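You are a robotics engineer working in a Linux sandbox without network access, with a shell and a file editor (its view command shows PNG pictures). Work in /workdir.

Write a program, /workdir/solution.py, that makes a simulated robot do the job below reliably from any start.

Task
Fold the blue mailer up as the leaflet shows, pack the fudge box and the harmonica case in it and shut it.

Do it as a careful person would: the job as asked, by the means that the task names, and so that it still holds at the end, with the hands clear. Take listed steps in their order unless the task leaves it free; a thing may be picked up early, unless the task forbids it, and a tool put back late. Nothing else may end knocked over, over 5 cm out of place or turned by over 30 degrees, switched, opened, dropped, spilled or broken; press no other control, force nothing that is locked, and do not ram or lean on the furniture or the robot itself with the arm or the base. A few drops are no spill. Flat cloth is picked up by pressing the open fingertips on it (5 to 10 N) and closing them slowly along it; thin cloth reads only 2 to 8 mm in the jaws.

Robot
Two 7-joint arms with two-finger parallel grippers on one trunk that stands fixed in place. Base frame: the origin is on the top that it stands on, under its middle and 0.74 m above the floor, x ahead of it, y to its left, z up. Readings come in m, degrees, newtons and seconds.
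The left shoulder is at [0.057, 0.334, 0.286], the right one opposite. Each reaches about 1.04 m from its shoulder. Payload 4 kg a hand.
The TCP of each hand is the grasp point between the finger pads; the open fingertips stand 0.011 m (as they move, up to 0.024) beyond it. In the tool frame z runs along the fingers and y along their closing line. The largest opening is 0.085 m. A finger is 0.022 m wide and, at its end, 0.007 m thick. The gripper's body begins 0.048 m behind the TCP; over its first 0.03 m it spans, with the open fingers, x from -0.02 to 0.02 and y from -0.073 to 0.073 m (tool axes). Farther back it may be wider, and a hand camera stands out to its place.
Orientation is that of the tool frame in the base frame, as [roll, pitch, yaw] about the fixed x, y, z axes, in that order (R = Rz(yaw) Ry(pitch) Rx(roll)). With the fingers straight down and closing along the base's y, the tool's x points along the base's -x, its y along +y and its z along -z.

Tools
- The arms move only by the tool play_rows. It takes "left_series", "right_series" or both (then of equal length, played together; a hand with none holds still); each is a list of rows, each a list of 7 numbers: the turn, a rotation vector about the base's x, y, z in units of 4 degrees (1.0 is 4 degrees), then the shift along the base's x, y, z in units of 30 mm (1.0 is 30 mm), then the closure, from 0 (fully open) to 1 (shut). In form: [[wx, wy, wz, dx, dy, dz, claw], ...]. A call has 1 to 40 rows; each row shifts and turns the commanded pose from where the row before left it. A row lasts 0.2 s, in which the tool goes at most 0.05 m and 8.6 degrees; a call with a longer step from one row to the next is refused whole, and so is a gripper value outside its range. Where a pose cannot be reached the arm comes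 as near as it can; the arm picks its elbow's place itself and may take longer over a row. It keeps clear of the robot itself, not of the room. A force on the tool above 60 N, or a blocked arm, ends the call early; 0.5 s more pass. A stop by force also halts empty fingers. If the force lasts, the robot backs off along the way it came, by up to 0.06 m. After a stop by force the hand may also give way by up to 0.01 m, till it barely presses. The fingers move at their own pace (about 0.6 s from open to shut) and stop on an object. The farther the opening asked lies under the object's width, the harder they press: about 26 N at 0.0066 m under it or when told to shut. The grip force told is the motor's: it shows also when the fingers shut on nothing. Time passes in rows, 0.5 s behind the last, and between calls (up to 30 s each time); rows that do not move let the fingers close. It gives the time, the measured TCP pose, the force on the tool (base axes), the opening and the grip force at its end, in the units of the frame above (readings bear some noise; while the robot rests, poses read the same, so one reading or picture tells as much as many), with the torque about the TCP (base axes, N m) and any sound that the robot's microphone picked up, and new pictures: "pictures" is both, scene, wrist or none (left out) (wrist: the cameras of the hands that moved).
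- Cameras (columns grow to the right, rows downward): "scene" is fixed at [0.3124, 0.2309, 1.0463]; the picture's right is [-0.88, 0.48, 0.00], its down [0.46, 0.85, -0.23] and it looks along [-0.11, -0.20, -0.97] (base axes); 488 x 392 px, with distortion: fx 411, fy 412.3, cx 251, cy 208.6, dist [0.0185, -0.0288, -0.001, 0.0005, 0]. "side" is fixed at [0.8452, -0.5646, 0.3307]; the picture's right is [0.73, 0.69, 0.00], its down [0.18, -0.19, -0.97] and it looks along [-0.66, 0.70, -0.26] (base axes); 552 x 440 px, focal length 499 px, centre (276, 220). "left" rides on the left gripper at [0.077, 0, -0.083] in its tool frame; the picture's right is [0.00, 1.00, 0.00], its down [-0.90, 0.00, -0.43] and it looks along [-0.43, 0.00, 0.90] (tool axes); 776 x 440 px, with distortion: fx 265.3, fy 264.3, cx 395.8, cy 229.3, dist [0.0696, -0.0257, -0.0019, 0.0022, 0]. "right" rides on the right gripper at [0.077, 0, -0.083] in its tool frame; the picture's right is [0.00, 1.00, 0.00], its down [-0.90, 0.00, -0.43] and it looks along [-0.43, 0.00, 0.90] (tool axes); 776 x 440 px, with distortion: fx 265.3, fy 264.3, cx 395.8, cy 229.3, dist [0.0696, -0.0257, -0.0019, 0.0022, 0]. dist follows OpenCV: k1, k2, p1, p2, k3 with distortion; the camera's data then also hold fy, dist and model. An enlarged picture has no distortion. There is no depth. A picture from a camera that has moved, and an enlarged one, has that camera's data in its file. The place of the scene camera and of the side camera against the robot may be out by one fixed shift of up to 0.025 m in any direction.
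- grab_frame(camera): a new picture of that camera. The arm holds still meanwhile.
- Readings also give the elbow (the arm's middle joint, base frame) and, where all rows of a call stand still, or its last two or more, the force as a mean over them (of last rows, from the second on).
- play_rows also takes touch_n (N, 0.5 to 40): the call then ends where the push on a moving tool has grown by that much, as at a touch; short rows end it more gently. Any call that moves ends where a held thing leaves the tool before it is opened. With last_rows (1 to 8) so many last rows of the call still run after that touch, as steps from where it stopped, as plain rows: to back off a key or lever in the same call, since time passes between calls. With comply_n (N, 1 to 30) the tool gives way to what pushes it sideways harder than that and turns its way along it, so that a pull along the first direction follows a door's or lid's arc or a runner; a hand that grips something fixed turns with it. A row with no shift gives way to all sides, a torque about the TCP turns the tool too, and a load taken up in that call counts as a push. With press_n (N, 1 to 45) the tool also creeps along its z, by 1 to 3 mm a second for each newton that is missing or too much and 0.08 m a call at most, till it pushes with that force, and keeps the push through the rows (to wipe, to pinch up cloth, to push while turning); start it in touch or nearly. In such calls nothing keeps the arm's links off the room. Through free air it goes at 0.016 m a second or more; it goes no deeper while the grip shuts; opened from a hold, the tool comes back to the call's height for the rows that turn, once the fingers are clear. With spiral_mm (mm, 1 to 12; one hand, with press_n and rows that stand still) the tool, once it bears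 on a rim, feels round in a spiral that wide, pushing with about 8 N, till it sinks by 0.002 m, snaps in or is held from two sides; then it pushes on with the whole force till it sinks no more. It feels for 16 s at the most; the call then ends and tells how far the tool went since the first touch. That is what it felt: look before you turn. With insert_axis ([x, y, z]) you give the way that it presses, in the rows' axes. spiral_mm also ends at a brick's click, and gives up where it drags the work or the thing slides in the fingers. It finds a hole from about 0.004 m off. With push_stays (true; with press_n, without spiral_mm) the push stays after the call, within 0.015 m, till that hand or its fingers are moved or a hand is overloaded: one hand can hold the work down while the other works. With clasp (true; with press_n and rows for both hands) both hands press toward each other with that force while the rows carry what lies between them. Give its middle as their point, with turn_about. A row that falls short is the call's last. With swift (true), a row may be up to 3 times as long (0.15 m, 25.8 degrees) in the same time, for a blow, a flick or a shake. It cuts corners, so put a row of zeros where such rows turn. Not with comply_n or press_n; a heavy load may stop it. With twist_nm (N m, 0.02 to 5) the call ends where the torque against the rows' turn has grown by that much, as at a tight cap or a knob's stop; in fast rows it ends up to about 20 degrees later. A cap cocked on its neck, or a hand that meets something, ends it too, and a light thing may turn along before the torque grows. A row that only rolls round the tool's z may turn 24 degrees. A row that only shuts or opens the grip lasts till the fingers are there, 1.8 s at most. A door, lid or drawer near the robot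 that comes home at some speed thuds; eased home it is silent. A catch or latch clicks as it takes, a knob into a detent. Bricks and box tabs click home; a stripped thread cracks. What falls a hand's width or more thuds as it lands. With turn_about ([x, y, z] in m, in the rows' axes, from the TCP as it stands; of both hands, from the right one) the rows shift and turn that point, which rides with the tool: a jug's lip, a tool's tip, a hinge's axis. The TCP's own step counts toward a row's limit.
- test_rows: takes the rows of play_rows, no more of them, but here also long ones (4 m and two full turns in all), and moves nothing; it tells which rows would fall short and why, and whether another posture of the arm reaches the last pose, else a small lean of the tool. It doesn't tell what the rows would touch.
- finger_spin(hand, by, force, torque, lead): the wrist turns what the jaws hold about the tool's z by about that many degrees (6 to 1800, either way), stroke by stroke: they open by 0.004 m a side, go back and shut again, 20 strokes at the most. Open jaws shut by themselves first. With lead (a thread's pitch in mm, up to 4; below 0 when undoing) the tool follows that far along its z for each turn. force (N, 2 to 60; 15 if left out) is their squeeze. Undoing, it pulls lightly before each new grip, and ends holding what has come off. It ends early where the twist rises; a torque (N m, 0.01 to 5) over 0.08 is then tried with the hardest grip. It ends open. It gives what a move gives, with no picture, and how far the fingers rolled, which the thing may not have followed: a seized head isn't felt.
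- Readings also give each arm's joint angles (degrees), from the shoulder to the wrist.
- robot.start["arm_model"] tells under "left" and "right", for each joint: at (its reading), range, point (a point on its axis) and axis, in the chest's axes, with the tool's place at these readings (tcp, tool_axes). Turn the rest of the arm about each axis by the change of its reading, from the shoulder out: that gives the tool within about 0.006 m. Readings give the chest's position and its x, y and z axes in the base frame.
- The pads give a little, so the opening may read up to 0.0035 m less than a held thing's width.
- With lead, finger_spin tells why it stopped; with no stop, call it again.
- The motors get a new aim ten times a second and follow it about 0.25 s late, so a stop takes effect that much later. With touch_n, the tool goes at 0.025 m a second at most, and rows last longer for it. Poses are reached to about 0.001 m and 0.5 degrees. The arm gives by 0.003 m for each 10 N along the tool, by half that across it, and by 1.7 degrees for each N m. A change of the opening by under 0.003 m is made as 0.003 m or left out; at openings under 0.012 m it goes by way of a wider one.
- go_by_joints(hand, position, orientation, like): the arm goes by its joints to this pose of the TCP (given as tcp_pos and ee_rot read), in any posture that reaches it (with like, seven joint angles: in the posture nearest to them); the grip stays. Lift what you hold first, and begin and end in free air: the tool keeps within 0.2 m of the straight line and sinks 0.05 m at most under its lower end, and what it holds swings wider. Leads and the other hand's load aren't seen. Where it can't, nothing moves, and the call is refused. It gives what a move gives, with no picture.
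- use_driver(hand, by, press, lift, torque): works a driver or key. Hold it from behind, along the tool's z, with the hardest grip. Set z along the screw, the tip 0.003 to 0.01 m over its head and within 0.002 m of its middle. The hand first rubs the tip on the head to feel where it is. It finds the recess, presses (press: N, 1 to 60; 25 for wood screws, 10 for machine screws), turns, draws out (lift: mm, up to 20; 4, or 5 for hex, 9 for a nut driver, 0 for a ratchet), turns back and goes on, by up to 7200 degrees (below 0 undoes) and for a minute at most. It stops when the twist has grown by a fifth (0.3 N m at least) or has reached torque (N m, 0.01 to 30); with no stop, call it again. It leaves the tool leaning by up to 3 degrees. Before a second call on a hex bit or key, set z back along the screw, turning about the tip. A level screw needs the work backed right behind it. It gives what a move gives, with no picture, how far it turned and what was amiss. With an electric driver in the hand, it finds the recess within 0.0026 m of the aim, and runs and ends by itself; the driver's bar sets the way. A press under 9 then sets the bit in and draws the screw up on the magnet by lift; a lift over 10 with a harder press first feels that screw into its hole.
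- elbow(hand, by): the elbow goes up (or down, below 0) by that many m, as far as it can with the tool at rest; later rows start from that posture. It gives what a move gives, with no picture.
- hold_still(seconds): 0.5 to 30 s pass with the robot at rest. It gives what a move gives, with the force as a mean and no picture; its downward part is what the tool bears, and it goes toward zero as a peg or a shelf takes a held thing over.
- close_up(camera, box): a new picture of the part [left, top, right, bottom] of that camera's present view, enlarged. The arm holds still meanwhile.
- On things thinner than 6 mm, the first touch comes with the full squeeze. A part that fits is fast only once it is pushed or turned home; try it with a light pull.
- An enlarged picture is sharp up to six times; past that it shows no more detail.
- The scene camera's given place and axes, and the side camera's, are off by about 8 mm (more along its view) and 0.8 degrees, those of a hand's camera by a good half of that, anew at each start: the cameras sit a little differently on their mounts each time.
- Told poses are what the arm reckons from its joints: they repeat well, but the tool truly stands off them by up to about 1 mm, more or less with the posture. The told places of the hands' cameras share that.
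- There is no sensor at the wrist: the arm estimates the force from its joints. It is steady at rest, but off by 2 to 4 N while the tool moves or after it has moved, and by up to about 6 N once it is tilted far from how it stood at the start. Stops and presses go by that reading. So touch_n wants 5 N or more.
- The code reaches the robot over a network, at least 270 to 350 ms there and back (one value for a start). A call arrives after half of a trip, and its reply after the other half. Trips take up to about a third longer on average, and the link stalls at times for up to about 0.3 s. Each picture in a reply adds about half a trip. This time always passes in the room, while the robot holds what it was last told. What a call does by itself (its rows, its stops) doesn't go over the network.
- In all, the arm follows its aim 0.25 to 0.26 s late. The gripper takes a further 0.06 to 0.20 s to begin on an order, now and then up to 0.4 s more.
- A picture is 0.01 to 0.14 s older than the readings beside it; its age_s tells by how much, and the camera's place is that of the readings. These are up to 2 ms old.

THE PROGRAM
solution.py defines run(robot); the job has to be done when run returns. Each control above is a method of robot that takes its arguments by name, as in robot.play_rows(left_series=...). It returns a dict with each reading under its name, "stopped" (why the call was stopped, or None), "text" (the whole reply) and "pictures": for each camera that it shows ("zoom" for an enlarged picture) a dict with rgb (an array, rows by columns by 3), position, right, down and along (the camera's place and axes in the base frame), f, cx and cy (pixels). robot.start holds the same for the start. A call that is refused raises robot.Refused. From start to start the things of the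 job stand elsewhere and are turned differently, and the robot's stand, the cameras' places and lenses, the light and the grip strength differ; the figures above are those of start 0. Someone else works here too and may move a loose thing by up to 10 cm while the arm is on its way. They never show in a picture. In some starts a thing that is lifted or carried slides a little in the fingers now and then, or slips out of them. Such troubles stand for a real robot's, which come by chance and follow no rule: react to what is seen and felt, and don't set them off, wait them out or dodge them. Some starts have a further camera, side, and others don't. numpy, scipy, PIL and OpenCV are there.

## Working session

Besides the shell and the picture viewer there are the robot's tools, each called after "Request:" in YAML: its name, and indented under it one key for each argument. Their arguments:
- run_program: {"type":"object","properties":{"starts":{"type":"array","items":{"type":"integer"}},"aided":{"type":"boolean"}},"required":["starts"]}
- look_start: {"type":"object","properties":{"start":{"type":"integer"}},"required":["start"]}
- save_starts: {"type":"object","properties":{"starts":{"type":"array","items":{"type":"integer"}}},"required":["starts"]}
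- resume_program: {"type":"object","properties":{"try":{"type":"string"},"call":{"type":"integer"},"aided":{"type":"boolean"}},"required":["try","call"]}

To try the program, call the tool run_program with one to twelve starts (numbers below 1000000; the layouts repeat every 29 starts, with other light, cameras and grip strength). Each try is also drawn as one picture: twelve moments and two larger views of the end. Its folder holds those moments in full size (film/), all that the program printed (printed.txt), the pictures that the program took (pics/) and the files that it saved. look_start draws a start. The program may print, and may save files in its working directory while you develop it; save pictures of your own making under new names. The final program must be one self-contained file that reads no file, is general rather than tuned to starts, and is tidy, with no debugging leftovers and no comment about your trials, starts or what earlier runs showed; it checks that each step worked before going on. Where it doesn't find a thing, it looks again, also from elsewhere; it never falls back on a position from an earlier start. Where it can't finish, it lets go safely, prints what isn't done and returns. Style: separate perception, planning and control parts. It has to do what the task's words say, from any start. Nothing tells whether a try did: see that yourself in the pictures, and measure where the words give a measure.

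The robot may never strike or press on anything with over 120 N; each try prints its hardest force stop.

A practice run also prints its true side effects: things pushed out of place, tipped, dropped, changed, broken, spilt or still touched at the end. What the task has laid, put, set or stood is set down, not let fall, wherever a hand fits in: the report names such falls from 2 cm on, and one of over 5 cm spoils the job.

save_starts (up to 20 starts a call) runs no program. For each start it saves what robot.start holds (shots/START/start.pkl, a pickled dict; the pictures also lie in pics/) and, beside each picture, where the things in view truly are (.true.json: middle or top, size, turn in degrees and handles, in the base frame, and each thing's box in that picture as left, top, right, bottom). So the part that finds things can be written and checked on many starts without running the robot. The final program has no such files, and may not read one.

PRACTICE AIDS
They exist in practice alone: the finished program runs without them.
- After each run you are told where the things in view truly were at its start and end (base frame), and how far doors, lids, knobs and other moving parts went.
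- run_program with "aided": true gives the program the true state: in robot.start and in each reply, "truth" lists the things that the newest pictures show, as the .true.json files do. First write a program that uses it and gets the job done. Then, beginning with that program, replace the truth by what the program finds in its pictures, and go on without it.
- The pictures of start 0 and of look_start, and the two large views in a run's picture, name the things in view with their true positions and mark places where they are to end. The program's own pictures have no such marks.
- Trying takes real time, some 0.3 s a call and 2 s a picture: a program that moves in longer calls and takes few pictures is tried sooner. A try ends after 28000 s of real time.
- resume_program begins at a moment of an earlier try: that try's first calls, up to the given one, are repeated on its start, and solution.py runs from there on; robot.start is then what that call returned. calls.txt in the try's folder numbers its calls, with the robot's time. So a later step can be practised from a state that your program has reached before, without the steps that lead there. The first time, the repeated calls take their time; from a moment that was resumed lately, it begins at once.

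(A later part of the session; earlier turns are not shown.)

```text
truly, at the end (base frame, m): blue mailer middle [0.266, 0.007, 0.002], turned 89.0 degrees; fudge box middle [0.27, 0.006, 0.014], turned 89.0 degrees; blue mailer inside top [0.262, 0.007, 0.003], turned 89.0 degrees; harmonica case middle [0.266, 0.006, 0.035], turned -91.0 degrees; blue mailer left wall top middle [0.264, -0.078, 0.067], turned to 86.5 degrees (shut 90.0, open 0.0); blue mailer right wall top middle [0.267, 0.092, 0.066], turned to 91.8 degrees (shut 90.0, open 0.0); blue mailer left front ear middle [0.295, -0.078, 0.033], turned to 89.5 degrees (shut 90.0, open 0.0); blue mailer right front ear middle [0.298, 0.092, 0.033], turned to 89.5 degrees (shut 90.0, open 0.0); blue mailer left outer wall middle [0.264, -0.081, 0.034], turned to 89.6 degrees (shut 90.0, open 0.0); blue mailer right outer wall middle [0.267, 0.096, 0.034], turned to 89.6 degrees (shut 90.0, open 0.0); blue mailer left lid wing middle [0.263, -0.066, 0.041], turned to 99.9 degrees (shut 90.0, open 0.0); blue mailer left inner wall middle [0.264, -0.074, 0.035], turned to 92.8 degrees (shut 90.0, open 0.0); blue mailer right lid wing middle [0.266, 0.08, 0.041], turned to 99.8 degrees (shut 90.0, open 0.0); blue mailer right inner wall middle [0.267, 0.089, 0.034], turned to 87.6 degrees (shut 90.0, open 0.0); blue mailer left back ear middle [0.235, -0.077, 0.032], turned to 89.5 degrees (shut 90.0, open 0.0); blue mailer right back ear middle [0.238, 0.093, 0.032], turned to 89.5 degrees (shut 90.0, open 0.0)
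truly, parts that move: blue mailer front wall turns from 90 (shut) to 0 (open) degrees: 0 at the start, -6.1 to 142.7 on the way, 89.2 at the end; blue mailer left front ear turns from 90 (shut) to 0 (open) degrees: -0 at the start, -15.2 to 122.7 on the way, 89.5 at the end; blue mailer right front ear turns from 90 (shut) to 0 (open) degrees: -0 at the start, -15.2 to 122.3 on the way, 89.5 at the end; blue mailer left outer wall turns from 90 (shut) to 0 (open) degrees: -0 at the start, -0.1 to 90.4 on the way, 89.6 at the end; blue mailer left wall top turns from 90 (shut) to 0 (open) degrees: 0 at the start, -0.5 to 89.8 on the way, 86.5 at the end; blue mailer left inner wall turns from 90 (shut) to 0 (open) degrees: 0 at the start, 0 to 138.9 on the way, 92.8 at the end; blue mailer right outer wall turns from 90 (shut) to 0 (open) degrees: -0 at the start, -0.1 to 90.4 on the way, 89.6 at the end; blue mailer right wall top turns from 90 (shut) to 0 (open) degrees: 0 at the start, 0 to 94.9 on the way, 91.8 at the end

start 308: the program ran to its end; ended at 742 s after 208 calls; force stops 0; side effects: none; picture: runs/075_start308/film.png
truly, at the start (base frame, m): blue mailer middle [0.207, 0.123, 0.002], turned 93.0 degrees; fudge box middle [0.04, -0.151, 0.011], turned -2.0 degrees; blue mailer inside top [0.203, 0.123, 0.003], turned 93.0 degrees; harmonica case middle [0.22, 0.429, 0.011], turned 171.0 degrees; blue mailer left front ear middle [0.297, 0.018, 0.002], turned to -0.0 degrees (shut 90.0, open 0.0); blue mailer front wall middle [0.293, 0.127, 0.002], turned to 0.0 degrees (shut 90.0, open 0.0); blue mailer left outer wall middle [0.212, 0.002, 0.002], turned to -0.0 degrees (shut 90.0, open 0.0); blue mailer left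 wall top middle [0.214, -0.034, 0.002], turned to 0.0 degrees (shut 90.0, open 0.0); blue mailer left inner wall middle [0.215, -0.069, 0.002], turned to 0.0 degrees (shut 90.0, open 0.0); blue mailer right front ear middle [0.287, 0.235, 0.002], turned to -0.0 degrees (shut 90.0, open 0.0); blue mailer left back ear middle [0.127, 0.01, 0.002], turned to 0.0 degrees (shut 90.0, open 0.0); blue mailer right outer wall middle [0.202, 0.244, 0.002], turned to -0.0 degrees (shut 90.0, open 0.0); blue mailer back wall middle [0.12, 0.119, 0.002], turned to -0.0 degrees (shut 90.0, open 0.0); blue mailer right wall top middle [0.2, 0.28, 0.002], turned to 0.0 degrees (shut 90.0, open 0.0); blue mailer right inner wall middle [0.199, 0.315, 0.002], turned to 0.0 degrees (shut 90.0, open 0.0)
truly, at the end (base frame, m): blue mailer middle [0.266, 0.007, 0.002], turned 88.0 degrees; fudge box middle [0.27, 0.005, 0.014], turned 88.0 degrees; blue mailer inside top [0.262, 0.007, 0.003], turned 88.0 degrees; harmonica case middle [0.267, 0.008, 0.035], turned 88.0 degrees; blue mailer left wall top middle [0.264, -0.079, 0.067], turned to 89.2 degrees (shut 90.0, open 0.0); blue mailer right wall top middle [0.269, 0.092, 0.066], turned to 91.7 degrees (shut 90.0, open 0.0); blue mailer left front ear middle [0.294, -0.079, 0.033], turned to 89.5 degrees (shut 90.0, open 0.0); blue mailer right front ear middle [0.299, 0.091, 0.033], turned to 89.5 degrees (shut 90.0, open 0.0); blue mailer left outer wall middle [0.264, -0.082, 0.034], turned to 89.6 degrees (shut 90.0, open 0.0); blue mailer right outer wall middle [0.269, 0.095, 0.034], turned to 89.6 degrees (shut 90.0, open 0.0); blue mailer left lid wing middle [0.263, -0.066, 0.041], turned to 99.9 degrees (shut 90.0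, open 0.0); blue mailer left inner wall middle [0.264, -0.075, 0.035], turned to 90.2 degrees (shut 90.0, open 0.0); blue mailer right lid wing middle [0.267, 0.079, 0.041], turned to 100.0 degrees (shut 90.0, open 0.0); blue mailer right inner wall middle [0.269, 0.088, 0.034], turned to 87.7 degrees (shut 90.0, open 0.0); blue mailer left back ear middle [0.234, -0.078, 0.032], turned to 89.5 degrees (shut 90.0, open 0.0); blue mailer right back ear middle [0.239, 0.093, 0.032], turned to 89.5 degrees (shut 90.0, open 0.0)
truly, parts that move: blue mailer left front ear turns from 90 (shut) to 0 (open) degrees: -0 at the start, -14 to 121.8 on the way, 89.5 at the end; blue mailer front wall turns from 90 (shut) to 0 (open) degrees: 0 at the start, -6 to 142.2 on the way, 89.3 at the end; blue mailer left outer wall turns from 90 (shut) to 0 (open) degrees: -0 at the start, -0 to 90.4 on the way, 89.6 at the end; blue mailer left wall top turns from 90 (shut) to 0 (open) degrees: 0 at the start, -0.5 to 92.7 on the way, 89.2 at the end; blue mailer left inner wall turns from 90 (shut) to 0 (open) degrees: 0 at the start, 0 to 139 on the way, 90.2 at the end; blue mailer right front ear turns from 90 (shut) to 0 (open) degrees: -0 at the start, -14 to 124.9 on the way, 89.5 at the end; blue mailer left back ear turns from 90 (shut) to 0 (open) degrees: 0 at the start, -16.1 to 131.5 on the way, 89.5 at the end; blue mailer right outer wall turns from 90 (shut) to 0 (open) degrees: -0 at the start, -0.1 to 90.4 on the way, 89.6 at the end

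start 321: the program ran to its end; ended at 741 s after 215 calls; force stops 0; side effects: none; picture: runs/075_start321/film.png
truly, at the start (base frame, m): blue mailer middle [0.226, 0.034, 0.002], turned 107.0 degrees; fudge box middle [0.174, -0.298, 0.011], turned -90.0 degrees; blue mailer inside top [0.222, 0.033, 0.003], turned 107.0 degrees; harmonica case middle [0.246, 0.406, 0.011], turned -93.0 degrees; blue mailer left front ear middle [0.339, -0.045, 0.002], turned to -0.0 degrees (shut 90.0, open 0.0); blue mailer left inner wall middle [0.282, -0.15, 0.002], turned to 0.0 degrees (shut 90.0, open 0.0); blue mailer left wall top middle [0.272, -0.116, 0.002], turned to 0.0 degrees (shut 90.0, open 0.0); blue mailer left outer wall middle [0.261, -0.082, 0.002], turned to -0.0 degrees (shut 90.0, open 0.0); blue mailer front wall middle [0.309, 0.059, 0.002], turned to 0.0 degrees (shut 90.0, open 0.0); blue mailer left back ear middle [0.176, -0.095, 0.002], turned to 0.0 degrees (shut 90.0, open 0.0); blue mailer right front ear middle [0.276, 0.163, 0.002], turned to -0.0 degrees (shut 90.0, open 0.0); blue mailer back wall middle [0.143, 0.009, 0.002], turned to -0.0 degrees (shut 90.0, open 0.0); blue mailer left lid wing middle [0.091, -0.112, 0.002], turned to 0.0 degrees (shut 90.0, open 0.0); blue mailer right wall top middle [0.181, 0.184, 0.002], turned to 0.0 degrees (shut 90.0, open 0.0); blue mailer right inner wall middle [0.171, 0.218, 0.002], turned to 0.0 degrees (shut 90.0, open 0.0); blue mailer right outer wall middle [0.191, 0.15, 0.002], turned to -0.0 degrees (shut 90.0, open 0.0)
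truly, at the end (base frame, m): blue mailer middle [0.264, 0.008, 0.002], turned 89.0 degrees; fudge box middle [0.267, 0.009, 0.014], turned -91.0 degrees; blue mailer inside top [0.26, 0.008, 0.003], turned 89.0 degrees; harmonica case middle [0.264, 0.009, 0.035], turned 89.0 degrees; blue mailer left wall top middle [0.263, -0.077, 0.067], turned to 91.0 degrees (shut 90.0, open 0.0); blue mailer right wall top middle [0.265, 0.093, 0.067], turned to 88.5 degrees (shut 90.0, open 0.0); blue mailer left front ear middle [0.294, -0.077, 0.033], turned to 89.5 degrees (shut 90.0, open 0.0); blue mailer right front ear middle [0.296, 0.093, 0.033], turned to 89.5 degrees (shut 90.0, open 0.0); blue mailer left outer wall middle [0.263, -0.08, 0.034], turned to 89.6 degrees (shut 90.0, open 0.0); blue mailer right outer wall middle [0.265, 0.097, 0.034], turned to 89.6 degrees (shut 90.0, open 0.0); blue mailer left lid wing middle [0.262, -0.065, 0.041], turned to 99.9 degrees (shut 90.0, open 0.0); blue mailer left inner wall middle [0.263, -0.073, 0.034], turned to 88.4 degrees (shut 90.0, open 0.0); blue mailer right lid wing middle [0.264, 0.081, 0.041], turned to 99.9 degrees (shut 90.0, open 0.0); blue mailer right inner wall middle [0.265, 0.09, 0.035], turned to 90.8 degrees (shut 90.0, open 0.0); blue mailer left back ear middle [0.234, -0.077, 0.032], turned to 89.5 degrees (shut 90.0, open 0.0); blue mailer right back ear middle [0.236, 0.094, 0.032], turned to 89.5 degrees (shut 90.0, open 0.0)
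truly, parts that move: blue mailer left front ear turns from 90 (shut) to 0 (open) degrees: -0 at the start, -17.3 to 122.3 on the way, 89.5 at the end; blue mailer left inner wall turns from 90 (shut) to 0 (open) degrees: 0 at the start, 0 to 139.3 on the way, 88.4 at the end; blue mailer left wall top turns from 90 (shut) to 0 (open) degrees: 0 at the start, -0.5 to 94.1 on the way, 91 at the end; blue mailer left outer wall turns from 90 (shut) to 0 (open) degrees: -0 at the start, -0.1 to 90.4 on the way, 89.6 at the end; blue mailer front wall turns from 90 (shut) to 0 (open) degrees: 0 at the start, -6.7 to 143.2 on the way, 89.2 at the end; blue mailer left back ear turns from 90 (shut) to 0 (open) degrees: 0 at the start, -16.4 to 131.7 on the way, 89.5 at the end; blue mailer right front ear turns from 90 (shut) to 0 (open) degrees: -0 at the start, -17.3 to 119.1 on the way, 89.5 at the end; blue mailer back wall turns from 90 (shut) to 0 (open) degrees: -0 at the start, -0.1 to 143.8 on the way, 91.1 at the end

start 327: the program ran to its end; ended at 763 s after 219 calls; force stops 0; side effects: none; picture: runs/075_start327/film.png
truly, at the start (base frame, m): blue mailer middle [0.26, 0.055, 0.002], turned 119.0 degrees; fudge box middle [0.211, -0.35, 0.011], turned -89.0 degrees; blue mailer inside top [0.257, 0.053, 0.003], turned 119.0 degrees; harmonica case middle [0.283, 0.412, 0.011], turned 75.0 degrees; blue mailer left front ear middle [0.388, 0.002, 0.002], turned to -0.0 degrees (shut 90.0, open 0.0); blue mailer left inner wall middle [0.354, -0.112, 0.002], turned to 0.0 degrees (shut 90.0, open 0.0); blue mailer left wall top middle [0.337, -0.082, 0.002], turned to 0.0 degrees (shut 90.0, open 0.0); blue mailer left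 outer wall middle [0.319, -0.05, 0.002], turned to -0.0 degrees (shut 90.0, open 0.0); blue mailer front wall middle [0.335, 0.097, 0.002], turned to 0.0 degrees (shut 90.0, open 0.0); blue mailer right front ear middle [0.281, 0.192, 0.002], turned to -0.0 degrees (shut 90.0, open 0.0); blue mailer left back ear middle [0.239, -0.081, 0.002], turned to 0.0 degrees (shut 90.0, open 0.0); blue mailer back wall middle [0.185, 0.013, 0.002], turned to -0.0 degrees (shut 90.0, open 0.0); blue mailer right wall top middle [0.183, 0.192, 0.002], turned to 0.0 degrees (shut 90.0, open 0.0); blue mailer right outer wall middle [0.201, 0.161, 0.002], turned to -0.0 degrees (shut 90.0, open 0.0); blue mailer right inner wall middle [0.166, 0.223, 0.002], turned to 0.0 degrees (shut 90.0, open 0.0); blue mailer left lid wing middle [0.16, -0.117, 0.002], turned to 0.0 degrees (shut 90.0, open 0.0)
truly, at the end (base frame, m): blue mailer middle [0.262, 0.007, 0.002], turned 90.0 degrees; fudge box middle [0.264, 0.009, 0.014], turned 90.0 degrees; blue mailer inside top [0.258, 0.007, 0.003], turned 90.0 degrees; harmonica case middle [0.26, 0.006, 0.035], turned -89.0 degrees; blue mailer left wall top middle [0.263, -0.078, 0.067], turned to 88.9 degrees (shut 90.0, open 0.0); blue mailer right wall top middle [0.262, 0.092, 0.066], turned to 91.8 degrees (shut 90.0, open 0.0); blue mailer left front ear middle [0.293, -0.078, 0.033], turned to 89.5 degrees (shut 90.0, open 0.0); blue mailer right front ear middle [0.293, 0.092, 0.033], turned to 89.5 degrees (shut 90.0, open 0.0); blue mailer left outer wall middle [0.263, -0.081, 0.034], turned to 89.6 degrees (shut 90.0, open 0.0); blue mailer right outer wall middle [0.262, 0.096, 0.034], turned to 89.6 degrees (shut 90.0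, open 0.0); blue mailer left lid wing middle [0.261, -0.066, 0.041], turned to 99.9 degrees (shut 90.0, open 0.0); blue mailer right lid wing middle [0.261, 0.08, 0.041], turned to 99.9 degrees (shut 90.0, open 0.0); blue mailer left inner wall middle [0.263, -0.074, 0.035], turned to 90.5 degrees (shut 90.0, open 0.0); blue mailer right inner wall middle [0.262, 0.089, 0.034], turned to 87.6 degrees (shut 90.0, open 0.0); blue mailer right back ear middle [0.233, 0.092, 0.032], turned to 89.5 degrees (shut 90.0, open 0.0); blue mailer left back ear middle [0.233, -0.078, 0.032], turned to 89.5 degrees (shut 90.0, open 0.0)
truly, parts that move: blue mailer left front ear turns from 90 (shut) to 0 (open) degrees: -0 at the start, -18.8 to 122.6 on the way, 89.5 at the end; blue mailer left inner wall turns from 90 (shut) to 0 (open) degrees: 0 at the start, 0 to 138.5 on the way, 90.5 at the end; blue mailer left wall top turns from 90 (shut) to 0 (open) degrees: 0 at the start, -0.5 to 92.5 on the way, 88.9 at the end; blue mailer left outer wall turns from 90 (shut) to 0 (open) degrees: -0 at the start, -0.3 to 90.4 on the way, 89.6 at the end; blue mailer front wall turns from 90 (shut) to 0 (open) degrees: 0 at the start, -6.2 to 143.8 on the way, 89.3 at the end; blue mailer right front ear turns from 90 (shut) to 0 (open) degrees: -0 at the start, -18.8 to 124.1 on the way, 89.5 at the end; blue mailer left back ear turns from 90 (shut) to 0 (open) degrees: 0 at the start, -15.9 to 133.5 on the way, 89.5 at the end; blue mailer back wall turns from 90 (shut) to 0 (open) degrees: -0 at the start, -0 to 143.6 on the way, 91.1 at the end

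start 345: the program ran to its end; ended at 717 s after 205 calls; force stops 0; side effects: none; picture: runs/075_start345/film.png
truly, at the start (base frame, m): blue mailer middle [0.213, -0.065, 0.002], turned 96.0 degrees; fudge box middle [0.195, -0.4, 0.011], turned 70.0 degrees; blue mailer inside top [0.209, -0.066, 0.003], turned 96.0 degrees; harmonica case middle [0.257, 0.363, 0.011], turned -174.0 degrees; blue mailer left front ear middle [0.309, -0.165, 0.002], turned to -0.0 degrees (shut 90.0, open 0.0); blue mailer left inner wall middle [0.233, -0.257, 0.002], turned to 0.0 degrees (shut 90.0, open 0.0); blue mailer right front ear middle [0.287, 0.051, 0.002], turned to -0.0 degrees (shut 90.0, open 0.0); blue mailer left wall top middle [0.229, -0.222, 0.002], turned to 0.0 degrees (shut 90.0, open 0.0); blue mailer left outer wall middle [0.225, -0.186, 0.002], turned to -0.0 degrees (shut 90.0, open 0.0); blue mailer front wall middle [0.299, -0.057, 0.002], turned to 0.0 degrees (shut 90.0, open 0.0); blue mailer right wall top middle [0.198, 0.091, 0.002], turned to 0.0 degrees (shut 90.0, open 0.0); blue mailer right inner wall middle [0.194, 0.126, 0.002], turned to 0.0 degrees (shut 90.0, open 0.0); blue mailer right outer wall middle [0.201, 0.055, 0.002], turned to -0.0 degrees (shut 90.0, open 0.0); blue mailer left back ear middle [0.14, -0.182, 0.002], turned to 0.0 degrees (shut 90.0, open 0.0); peg middle [0.276, -0.64, 0.008], turned 178.0 degrees; blue mailer right back ear middle [0.118, 0.034, 0.002], turned to 0.0 degrees (shut 90.0, open 0.0)
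truly, at the end (base frame, m): blue mailer middle [0.267, 0.006, 0.002], turned 89.0 degrees; fudge box middle [0.271, 0.005, 0.014], turned -92.0 degrees; blue mailer inside top [0.263, 0.006, 0.003], turned 89.0 degrees; harmonica case middle [0.266, 0.006, 0.035], turned 88.0 degrees; blue mailer left wall top middle [0.265, -0.08, 0.067], turned to 87.8 degrees (shut 90.0, open 0.0); blue mailer right wall top middle [0.269, 0.091, 0.066], turned to 92.0 degrees (shut 90.0, open 0.0); blue mailer left front ear middle [0.296, -0.08, 0.033], turned to 89.5 degrees (shut 90.0, open 0.0); blue mailer right front ear middle [0.3, 0.09, 0.033], turned to 89.5 degrees (shut 90.0, open 0.0); blue mailer left outer wall middle [0.265, -0.083, 0.034], turned to 89.6 degrees (shut 90.0, open 0.0); blue mailer right outer wall middle [0.269, 0.094, 0.034], turned to 89.6 degrees (shut 90.0, open 0.0); blue mailer left lid wing middle [0.264, -0.067, 0.041], turned to 99.9 degrees (shut 90.0, open 0.0); blue mailer left inner wall middle [0.265, -0.076, 0.035], turned to 91.6 degrees (shut 90.0, open 0.0); blue mailer right lid wing middle [0.268, 0.078, 0.041], turned to 99.9 degrees (shut 90.0, open 0.0); blue mailer right inner wall middle [0.269, 0.087, 0.034], turned to 87.4 degrees (shut 90.0, open 0.0); blue mailer left back ear middle [0.236, -0.079, 0.032], turned to 89.5 degrees (shut 90.0, open 0.0); blue mailer right back ear middle [0.24, 0.091, 0.032], turned to 89.5 degrees (shut 90.0, open 0.0)
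truly, parts that move: blue mailer left front ear turns from 90 (shut) to 0 (open) degrees: -0 at the start, -14.8 to 119.8 on the way, 89.5 at the end; blue mailer left inner wall turns from 90 (shut) to 0 (open) degrees: 0 at the start, 0 to 139.2 on the way, 91.6 at the end; blue mailer right front ear turns from 90 (shut) to 0 (open) degrees: -0 at the start, -14.8 to 127.3 on the way, 89.5 at the end; blue mailer left wall top turns from 90 (shut) to 0 (open) degrees: 0 at the start, -0.5 to 91.2 on the way, 87.8 at the end; blue mailer left outer wall turns from 90 (shut) to 0 (open) degrees: -0 at the start, -0.2 to 90.4 on the way, 89.6 at the end; blue mailer front wall turns from 90 (shut) to 0 (open) degrees: 0 at the start, -6.7 to 142.6 on the way, 89.2 at the end; blue mailer right wall top turns from 90 (shut) to 0 (open) degrees: 0 at the start, 0 to 94.8 on the way, 92 at the end; blue mailer right inner wall turns from 90 (shut) to 0 (open) degrees: 0 at the start, 0 to 137.6 on the way, 87.4 at the end

start 340: the program ran to its end; ended at 162 s after 60 calls; force stops 0; side effects: none; picture: runs/075_start340/film.png
truly, at the start (base frame, m): blue mailer middle [0.109, 0.151, 0.002], turned 88.0 degrees; fudge box middle [0.102, -0.195, 0.011], turned 158.0 degrees; blue mailer inside top [0.105, 0.151, 0.003], turned 88.0 degrees; harmonica case middle [0.004, 0.445, 0.011], turned -157.0 degrees; blue mailer left front ear middle [0.191, 0.039, 0.002], turned to -0.0 degrees (shut 90.0, open 0.0); blue mailer front wall middle [0.195, 0.148, 0.002], turned to 0.0 degrees (shut 90.0, open 0.0); blue mailer left outer wall middle [0.105, 0.03, 0.002], turned to -0.0 degrees (shut 90.0, open 0.0); blue mailer left wall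 top middle [0.104, -0.006, 0.002], turned to 0.0 degrees (shut 90.0, open 0.0); blue mailer left inner wall middle [0.103, -0.041, 0.002], turned to 0.0 degrees (shut 90.0, open 0.0); blue mailer right front ear middle [0.197, 0.257, 0.002], turned to -0.0 degrees (shut 90.0, open 0.0); blue mailer right inner wall middle [0.114, 0.343, 0.002], turned to 0.0 degrees (shut 90.0, open 0.0)
truly, at the end (base frame, m): blue mailer middle [0.211, 0.009, 0.002], turned 83.0 degrees; fudge box middle [0.181, -0.32, 0.011], turned -174.0 degrees; blue mailer inside top [0.207, 0.009, 0.003], turned 83.0 degrees; harmonica case middle [0.039, 0.491, 0.011], turned -159.0 degrees; blue mailer left front ear middle [0.282, -0.109, 0.002], turned to -0.0 degrees (shut 90.0, open 0.0); blue mailer left wall top middle [0.192, -0.147, 0.002], turned to -0.0 degrees (shut 90.0, open 0.0); blue mailer left outer wall middle [0.196, -0.111, 0.002], turned to 0.1 degrees (shut 90.0, open 0.0); blue mailer left inner wall middle [0.188, -0.182, 0.002], turned to 0.0 degrees (shut 90.0, open 0.0); blue mailer right inner wall middle [0.234, 0.2, 0.002], turned to 0.0 degrees (shut 90.0, open 0.0); blue mailer front wall middle [0.296, -0.001, 0.002], turned to 0.0 degrees (shut 90.0, open 0.0); blue mailer right wall top middle [0.229, 0.165, 0.002], turned to 0.0 degrees (shut 90.0, open 0.0); blue mailer right lid wing middle [0.052, 0.13, 0.002], turned to 0.1 degrees (shut 90.0, open 0.0); blue mailer left back ear middle [0.113, -0.089, 0.002], turned to 0.0 degrees (shut 90.0, open 0.0); blue mailer right back ear middle [0.139, 0.127, 0.002], turned to 0.0 degrees (shut 90.0, open 0.0); blue mailer right outer wall middle [0.225, 0.129, 0.002], turned to 0.0 degrees (shut 90.0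, open 0.0); blue mailer back wall middle [0.124, 0.019, 0.002], turned to 0.0 degrees (shut 90.0, open 0.0)
truly, parts that move: blue mailer left front ear turns from 90 (shut) to 0 (open) degrees: -0 at the start, -0 to -0 on the way, -0 at the end; blue mailer front wall turns from 90 (shut) to 0 (open) degrees: 0 at the start, 0 to 0 on the way, 0 at the end; blue mailer left outer wall turns from 90 (shut) to 0 (open) degrees: -0 at the start, -0 to 0.1 on the way, 0.1 at the end; blue mailer left wall top turns from 90 (shut) to 0 (open) degrees: 0 at the start, 0 to 0 on the way, -0 at the end; blue mailer left inner wall turns from 90 (shut) to 0 (open) degrees: 0 at the start, 0 to 0 on the way, 0 at the end; blue mailer right front ear turns from 90 (shut) to 0 (open) degrees: -0 at the start, -0 to -0 on the way, -0 at the end; blue mailer right inner wall turns from 90 (shut) to 0 (open) degrees: 0 at the start, 0 to 0 on the way, 0 at the end; blue mailer right outer wall turns from 90 (shut) to 0 (open) degrees: -0 at the start, -0 to -0 on the way, 0 at the end
Trouble in laying the blank ready: the fingers met the harmonica case
Trouble in withdrawing the left hand: out of reach
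Trouble in laying the blank ready: out of reach
Trouble in withdrawing the left hand: out of reach
Trouble in laying the blank ready: out of reach
Trouble in withdrawing the left hand: out of reach
Trouble in laying the blank ready: out of reach
Trouble in withdrawing the left hand: out of reach
Not done: laying the blank ready, lifting the front wall, creasing the back wall, standing the back wall up, standing the front wall up, turning in the left ears, turning in the right ears, rolling in the left side wall, rolling in the right side wall, turning in the left lid wing, turning in the right lid wing, creasing the tuck, packing the fudge box, packing the harmonica case, shutting the lid, pushing the box back from the table's edge.

start 338: the program ran to its end; ended at 766 s after 225 calls; force stops 0; side effects: none; picture: runs/075_start338/film.png
truly, at the start (base frame, m): blue mailer middle [0.242, 0.064, 0.002], turned 95.0 degrees; fudge box middle [0.004, -0.212, 0.011], turned 74.0 degrees; blue mailer inside top [0.238, 0.063, 0.003], turned 95.0 degrees; harmonica case middle [0.236, 0.364, 0.011], turned 4.0 degrees; blue mailer left front ear middle [0.335, -0.038, 0.002], turned to -0.0 degrees (shut 90.0, open 0.0); blue mailer front wall middle [0.328, 0.071, 0.002], turned to 0.0 degrees (shut 90.0, open 0.0); blue mailer left outer wall middle [0.252, -0.057, 0.002], turned to -0.0 degrees (shut 90.0, open 0.0); blue mailer left wall top middle [0.255, -0.093, 0.002], turned to 0.0 degrees (shut 90.0, open 0.0); blue mailer left inner wall middle [0.257, -0.128, 0.002], turned to 0.0 degrees (shut 90.0, open 0.0); blue mailer right inner wall middle [0.226, 0.255, 0.002], turned to 0.0 degrees (shut 90.0, open 0.0); blue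 mailer right front ear middle [0.318, 0.179, 0.002], turned to -0.0 degrees (shut 90.0, open 0.0); blue mailer left back ear middle [0.166, -0.052, 0.002], turned to 0.0 degrees (shut 90.0, open 0.0); blue mailer right wall top middle [0.229, 0.22, 0.002], turned to 0.0 degrees (shut 90.0, open 0.0); blue mailer back wall middle [0.155, 0.057, 0.002], turned to -0.0 degrees (shut 90.0, open 0.0); blue mailer right outer wall middle [0.232, 0.184, 0.002], turned to -0.0 degrees (shut 90.0, open 0.0); blue mailer right back ear middle [0.148, 0.165, 0.002], turned to 0.0 degrees (shut 90.0, open 0.0)
truly, at the end (base frame, m): blue mailer middle [0.267, 0.007, 0.002], turned 90.0 degrees; fudge box middle [0.27, 0.007, 0.014], turned 90.0 degrees; blue mailer inside top [0.263, 0.007, 0.003], turned 90.0 degrees; harmonica case middle [0.268, 0.006, 0.035], turned -90.0 degrees; blue mailer left wall top middle [0.267, -0.079, 0.067], turned to 87.6 degrees (shut 90.0, open 0.0); blue mailer right wall top middle [0.267, 0.092, 0.067], turned to 91.0 degrees (shut 90.0, open 0.0); blue mailer left front ear middle [0.297, -0.079, 0.033], turned to 89.5 degrees (shut 90.0, open 0.0); blue mailer right front ear middle [0.298, 0.092, 0.033], turned to 89.5 degrees (shut 90.0, open 0.0); blue mailer left outer wall middle [0.267, -0.082, 0.034], turned to 89.6 degrees (shut 90.0, open 0.0); blue mailer right outer wall middle [0.267, 0.095, 0.034], turned to 89.6 degrees (shut 90.0, open 0.0); blue mailer left lid wing middle [0.265, -0.066, 0.041], turned to 99.9 degrees (shut 90.0, open 0.0); blue mailer left inner wall middle [0.267, -0.075, 0.035], turned to 91.8 degrees (shut 90.0, open 0.0); blue mailer right lid wing middle [0.266, 0.08, 0.041], turned to 99.8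 degrees (shut 90.0, open 0.0); blue mailer right inner wall middle [0.267, 0.088, 0.034], turned to 88.4 degrees (shut 90.0, open 0.0); blue mailer left back ear middle [0.237, -0.078, 0.032], turned to 89.5 degrees (shut 90.0, open 0.0); blue mailer right back ear middle [0.238, 0.092, 0.032], turned to 89.5 degrees (shut 90.0, open 0.0)
truly, parts that move: blue mailer left front ear turns from 90 (shut) to 0 (open) degrees: -0 at the start, -16 to 121.9 on the way, 89.5 at the end; blue mailer front wall turns from 90 (shut) to 0 (open) degrees: 0 at the start, -6.5 to 143 on the way, 89.2 at the end; blue mailer left outer wall turns from 90 (shut) to 0 (open) degrees: -0 at the start, -0 to 90.4 on the way, 89.6 at the end; blue mailer left wall top turns from 90 (shut) to 0 (open) degrees: 0 at the start, -0.5 to 90.7 on the way, 87.6 at the end; blue mailer left inner wall turns from 90 (shut) to 0 (open) degrees: 0 at the start, 0 to 139.2 on the way, 91.8 at the end; blue mailer right inner wall turns from 90 (shut) to 0 (open) degrees: 0 at the start, 0 to 138.9 on the way, 88.4 at the end; blue mailer right front ear turns from 90 (shut) to 0 (open) degrees: -0 at the start, -16 to 126.3 on the way, 89.5 at the end; blue mailer left back ear turns from 90 (shut) to 0 (open) degrees: 0 at the start, -17.2 to 133.4 on the way, 89.5 at the end
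Trouble in laying the blank ready: the fingers met the fudge box
```

```bash
cd /workdir && cp solution.py old/solution_075.py && rm -rf old/src_075 && cp -r src old/src_075; sed -n 36,60p runs/075_start340/calls.txt | tr '\n' ';'; echo; ls runs/075_start340/pics | grep png | tail -12 | tr '\n' ' '; ls runs/075_start340/film; sed -n 1,60p dev/harness.py | cut -c1-200; cat build.sh
```

```text
36 115.5 s play_rows;37 115.8 s grab_frame;38 116.4 s grab_frame;39 121.4 s play_rows;40 121.7 s test_rows;41 126.2 s play_rows;42 126.6 s grab_frame;43 128.6 s play_rows;44 130.1 s play_rows;45 134.7 s play_rows;46 136.9 s play_rows;47 138.9 s play_rows;48 143.1 s play_rows;49 144.9 s play_rows;50 146.9 s play_rows;51 148.0 s play_rows;52 149.8 s play_rows;53 150.9 s play_rows;54 152.9 s play_rows;55 154.0 s play_rows;56 155.8 s play_rows;57 156.9 s play_rows;58 158.9 s play_rows;59 160.0 s play_rows;60 161.8 s play_rows;
010_left.png 011_right.png 013_left.png 014_right.png 022_left.png 035_left.png 036_right.png 043_left.png 044_right.png 051_left.png 052_right.png 057_left.png 00_0s.png
01_15s.png
02_28s.png
03_57s.png
04_68s.png
05_82s.png
06_89s.png
07_104s.png
08_121s.png
09_137s.png
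10_153s.png
11_162s.png


# ---- development harness
import builtins, pickle, time as _time
P = globals().get('P', {}); STATE = globals().get('STATE')
np.set_printoptions(precision=3, suppress=True, linewidth=200)
def log(*a):
    with open('log.txt', 'a') as f: builtins.print(*a, file=f)
def print(*a): log('PRINT', *a)
ab = lambda n: ''.join(w[0] for w in n.split()).upper() if ' ' in n else n
class Tap:
    """Wraps the robot: counts calls, keeps the truth and the odd texts."""
    def __init__(s, robot): s.r = robot; s.start = robot.start; s.Refused = robot.Refused; s.truth = {}; s.fresh = set(); s.n = 0; s.prev = {}; s.t = 0; s.note('start', robot.start)
    def note(s, name, r):
        t = r.get('truth'); s.t = r.get('time', s.t)
        if t:
            t = t['things'] if isinstance(t, dict) else t
            s.fresh = {x['name'].replace('blue mailer ', '') for x in t}
            for x in t:
                o = s.truth.get(x['name'].replace('blue mailer ', ''))
                if o and x['name'] in ('blue mailer', 'fudge box', 'harmonica case') and not getattr(s.job, 'carried', None) and np.linalg.norm(np.subtract(x['centre'], o['centre'])) > 0.012:
                    log(f"   #{s.n} MOVED {x['name']} {o['centre']}/{o['yaw']:.0f} -> {x['centre']}/{x['yaw']:.0f}/{x.get('tilt')}")
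                s.truth[x['name'].replace('blue mailer ', '')] = x
        ex = [l for l in r.get('text', '').split('\n') if l and not l.startswith(('time:', 'left_', 'right_', 'chest ', 'left joints', 'right joints', 'stops so far', 'truth'))]
        if ex and name in ('play_rows', 'go_by_joints', 'test_rows') and not (len(ex) == 1 and 'left the tool' in ex[0] and not getattr(s.job, 'carried', None)): log(f'   #{s.n} {name}:', ' / '.join(e
    def __getattr__(s, name):
        def call(**kw):
            r = getattr(s.r, name)(**kw); s.n += 1; s.note(name, r); return r
        return call
    def pose(s, name):
        m = s.truth.get(name); return None if m is None else vec(m['centre'][0], m['centre'][1], m['yaw'])
    def state(s, all=False):
        m = s.truth.get('blue mailer')
        if not m: return ''
        A = {ab(n): s.truth[n]['now'] for n in sorted(s.fresh) if 'now' in s.truth[n]}
        ch = {k: v for k, v in A.items() if abs(v - s.prev.get(k, 0)) > 2.4 or (all and abs(v) > 1.4)}; s.prev.update(ch)
        return f"M={','.join(str(round(x * 1000)) for x in m['centre'])}/{m['yaw']:.0f}/{m.get('tilt')} " + ' '.join(f'{k}={v:.0f}' for k, v in ch.items())
fmt = lambda p: 'None' if p is None else f'({p[0] * 1000:.1f},{p[1] * 1000:.1f},{p[2]:.1f})'
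def err(tap, name, p, period=360):
    t = tap.pose(name)
    if t is None or p is None or name not in tap.fresh: return ''
    d = p - t; d[2] = (d[2] + period / 2) % period - period / 2; return ' err' + fmt(d)
if P.get('emul'):
    work_place = lambda edge: vec(0.255 if edge > 0.35 else edge - 0.02, 0.01, 90)
    swinging_place = lambda edge: work_place(edge) + vec(0.015, 0, 0)
    drawn_out = lambda edge: vec(0.34, 0.01, 90) if edge > 0.35 else vec(edge + 0.04, 0.135, 90)
if P.get('goal'): work_place = lambda edge: vec(*P['goal'])
if P.get('patch'): exec(P['patch'])
_fit, _stray, _search_top, _inside = fit_place, stray_blue, match_item, share_inside
class DevJob(Job):
    def is_handy(s, item): return True if P.get('skip_h') and item is HARMONICA else Job.is_handy(s, item)
    def find_items(s, items, views=()):
        if P.get('skip_h') and HARMONICA in items: s.items[HARMONICA] = vec(0.004, 0.445, 23); items = [i for i in items if i is not HARMONICA]
        if items: Job.find_items(s, items, views)
    def __init__(s, robot):
        s.sim = type(robot).__name__ == 'Sim'; s.tap = tap = Tap(robot); tap.job = s; s.shots = []; s.k = 0; s.tag = ''
        if 'left_tcp_pos' not in tap.start: tap.start = tap.hold_still(seconds=0.5)
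        Job.__init__(s, tap); G = globals(); view, move = s.eyes.view, s.hands.move
        def logged_move(left=(), right=(), **kw):
            try: return move(left, right, **kw)
#!/bin/bash
# build.sh "P-dict" [RUNFOLDER STEP]: builds solution.py with the harness; prints the call to resume from
cd /workdir; cat src/[a-e]*.py > solution.py
echo "P = ${1:-dict()}" >> solution.py
if [ -n "$2" ]; then python3 - $2 $3 <<'G'
import sys
from numpy import *
import numpy as np
S={}
for l in open(f'runs/{sys.argv[1]}/states.txt'): S.update(eval(l))
k=int(sys.argv[2]); open('solution.py','a').write(f"P['from'] = {k}\nSTATE = {S[k]!r}\n")
L=[l.split() for l in open(f'runs/{sys.argv[1]}/calls.txt')]
print('n',S[k]['n'],'t',S[k]['t'],[l for l in L if abs(float(l[1])-S[k]['t'])<1.5])
G
fi
cat dev/harness.py >> solution.py
python3 -m py_compile solution.py && date
```

View /workdir/runs/075_start340/film.png

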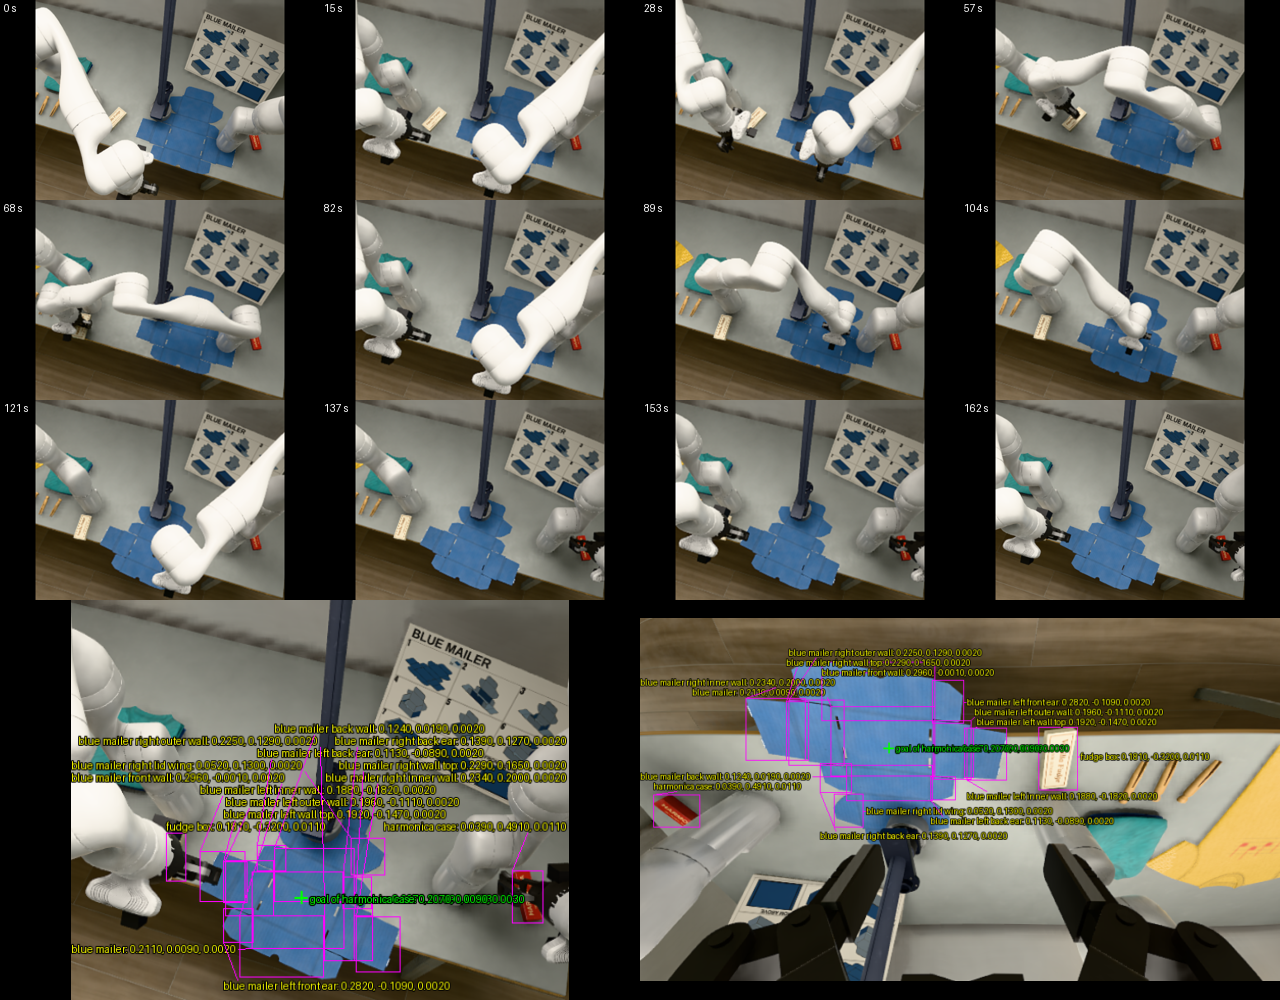

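```bash
cd /workdir && cat dev/plan2.py | cut -c1-220; echo ----; cat dev/plan3.py | cut -c1-220; nproc
```

```text
import os; os.environ['OMP_NUM_THREADS']='1'; os.environ['OPENBLAS_NUM_THREADS']='1'
exec(open('/workdir/dev/plan.py').read().split("if __name__ == '__main__':\n  for")[0])
from multiprocessing import Pool
def reach(args):
    item, p, edge = args
    hand = hand_beside(p); box = work_place(edge)
    st = {hand: {hand: waiting(Side(box, hand)), OTHER[hand]: aside(OTHER[hand])}}
    w = next(ways_to_shift(st, item, p, staging_place(Side(box, hand)), edge, np.vstack([STAND, box_balls(box)])), None)
    if w and w.lean <= 30: return '.'
    room = Room(opening_place(edge), edge)
    goals = [g for g in parking_places(hand, edge) if room.gap(item, g) > 0.015][:int(os.environ.get('NG', 3))]
    stands = {e: {e: survey_pose(e), OTHER[e]: aside(OTHER[e])} for e in (hand, OTHER[hand])}
    v = next((w for g in goals for w in ways_to_shift(stands, item, p, g, edge, STAND)), None)
    return ('s' if w else '#') if v is None else 'p' if v.lean <= 30 else 'P'
def free(item, p):
    pts = on_table(p, level_grid(np.linspace(-.5, .5, 13) * item.length, np.linspace(-.5, .5, 5) * item.width, 0)).reshape(-1, 3)[:, :2]
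    return cdist(pts, [(0.057, .334), (0.057, -.334), (0, 0)]).min() > 0.068
if __name__ == '__main__':
    edge = float(sys.argv[1]); xs = np.arange(-0.03, edge - 0.05, 0.04); ys = np.arange(0.13, 0.52, 0.04); yaws = (0, 45, 90, 135)
    jobs = [(HARMONICA, vec(x, y, a), edge) for x in xs for y in ys for a in yaws]
    ok = [free(j[0], j[1]) for j in jobs]
    with Pool(os.cpu_count()) as P: R = iter(P.map(reach, [j for j, o in zip(jobs, ok) if o], 1))
    R = np.array([next(R) if o else ' ' for o in ok]).reshape(len(xs), len(ys), 4)
    print('      ' + ' '.join('%4.0f' % (y * 1000) for y in ys))
    for x, r in zip(xs, R): print('%4.0f  ' % (x * 1000) + '|'.join(''.join(c) for c in r))
----
import os; os.environ['OMP_NUM_THREADS']='1'; os.environ['OPENBLAS_NUM_THREADS']='1'
exec(open('/workdir/dev/plan.py').read().split("if __name__ == '__main__':\n  for")[0])
from multiprocessing import Pool
edge=float(sys.argv[1]); item=ITEMS[int(sys.argv[2])]; box=work_place(edge)
def clearance(p):
    pts = on_table(p, level_grid(np.linspace(-.5, .5, 13) * item.length, np.linspace(-.5, .5, 5) * item.width, 0)).reshape(-1, 3)[:, :2]
    d=np.maximum(np.abs(pts-box[:2])-(0.0555,0.0885),0)
    return min(np.linalg.norm(d,axis=1).min(), cdist(pts, [(0.057, .334), (0, 0)]).min()-0.048, edge-pts[:,0].max()+0.02)
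def reach(p):
    if clearance(p)<0.01: return ' '
    hand='left'; st = {hand: {hand: waiting(Side(box, hand)), OTHER[hand]: aside(OTHER[hand])}}
    w = next(ways_to_shift(st, item, p, staging_place(Side(box, hand)), edge, np.vstack([STAND, box_balls(box)])), None)
    return '#' if w is None else '.'
if __name__=='__main__':
    xs=np.arange(box[0]+0.08,box[0]-0.125,-0.02); ys=np.arange(0.30,0.075,-0.02); yaws=(-30,0,30,90)
    with Pool(2) as P: R=np.array(P.map(reach,[vec(x,y,a) for x in xs for y in ys for a in yaws],4)).reshape(len(xs),len(ys),-1)
    print('      ' + ' '.join('%4.0f' % (y * 1000) for y in ys))
    for x, r in zip(xs, R): print('%4.0f  ' % (x * 1000) + '|'.join(''.join(c) for c in r))
2
```

```bash
cd /workdir && cat dev/plan.py | cut -c1-240
```

```text
exec(open('/workdir/dev/vw.py').read().split("if __name__")[0])
import json, time
def layout(n):
    T = {}
    for f in glob.glob(f'/workdir/shots/{n}/pics/000_*.true.json'): T.update({x['name']: x for x in json.load(open(f))['things']})
    g = lambda k: vec(*T[k]['centre'][:2], T[k]['yaw'])
    return g('blue mailer'), {FUDGE: g('fudge box'), HARMONICA: g('harmonica case')}, 0.2225 if n == 21 else 0.32 if n in (4, 6, 11, 13, 15, 16) else 0.37
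fm = lambda p: f'({p[0]*1000:.0f},{p[1]*1000:.0f},{p[2]:.0f})'
if __name__ == '__main__':
  for n in range(29):
    place, items, edge = layout(n); room = Room(place, edge); out = []; t = time.time()
    for item in ITEMS:
        hand = hand_beside(items[item]); side = Side(work_place(edge), hand)
        w = next(ways_to_shift({hand: {h: waiting(Side(side.place, h)) for h in HANDS}}, item, items[item], staging_place(side), edge, np.vstack([STAND, box_balls(side.place)])), None)
        gap = room.gap(item, items[item]); s = f'{item.name[:1]}{fm(items[item])} gap {gap*1000:.0f} handy {w and w.lean}'
        if w is None or w.lean > 30 or gap < .008:
            goal = next((p for p in parking_places(hand, edge) if room.gap(item, p) > 0.015), None)
            ws = [next(ways_to_shift({h: {h: survey_pose(h, 0), OTHER[h]: aside(OTHER[h])}}, item, items[item], goal, edge, STAND), None) for h in (hand, OTHER[hand])]
            s += f' PARK {fm(goal)} ' + ' '.join(f'{w.hand[0]}{w.lean}/{w.place[2]:.0f}>{w.goal[2]:.0f}' if w else 'FAIL' for w in ws)
        out.append(s)
    print(n, ' | '.join(out), '%.1fs' % (time.time() - t))
```

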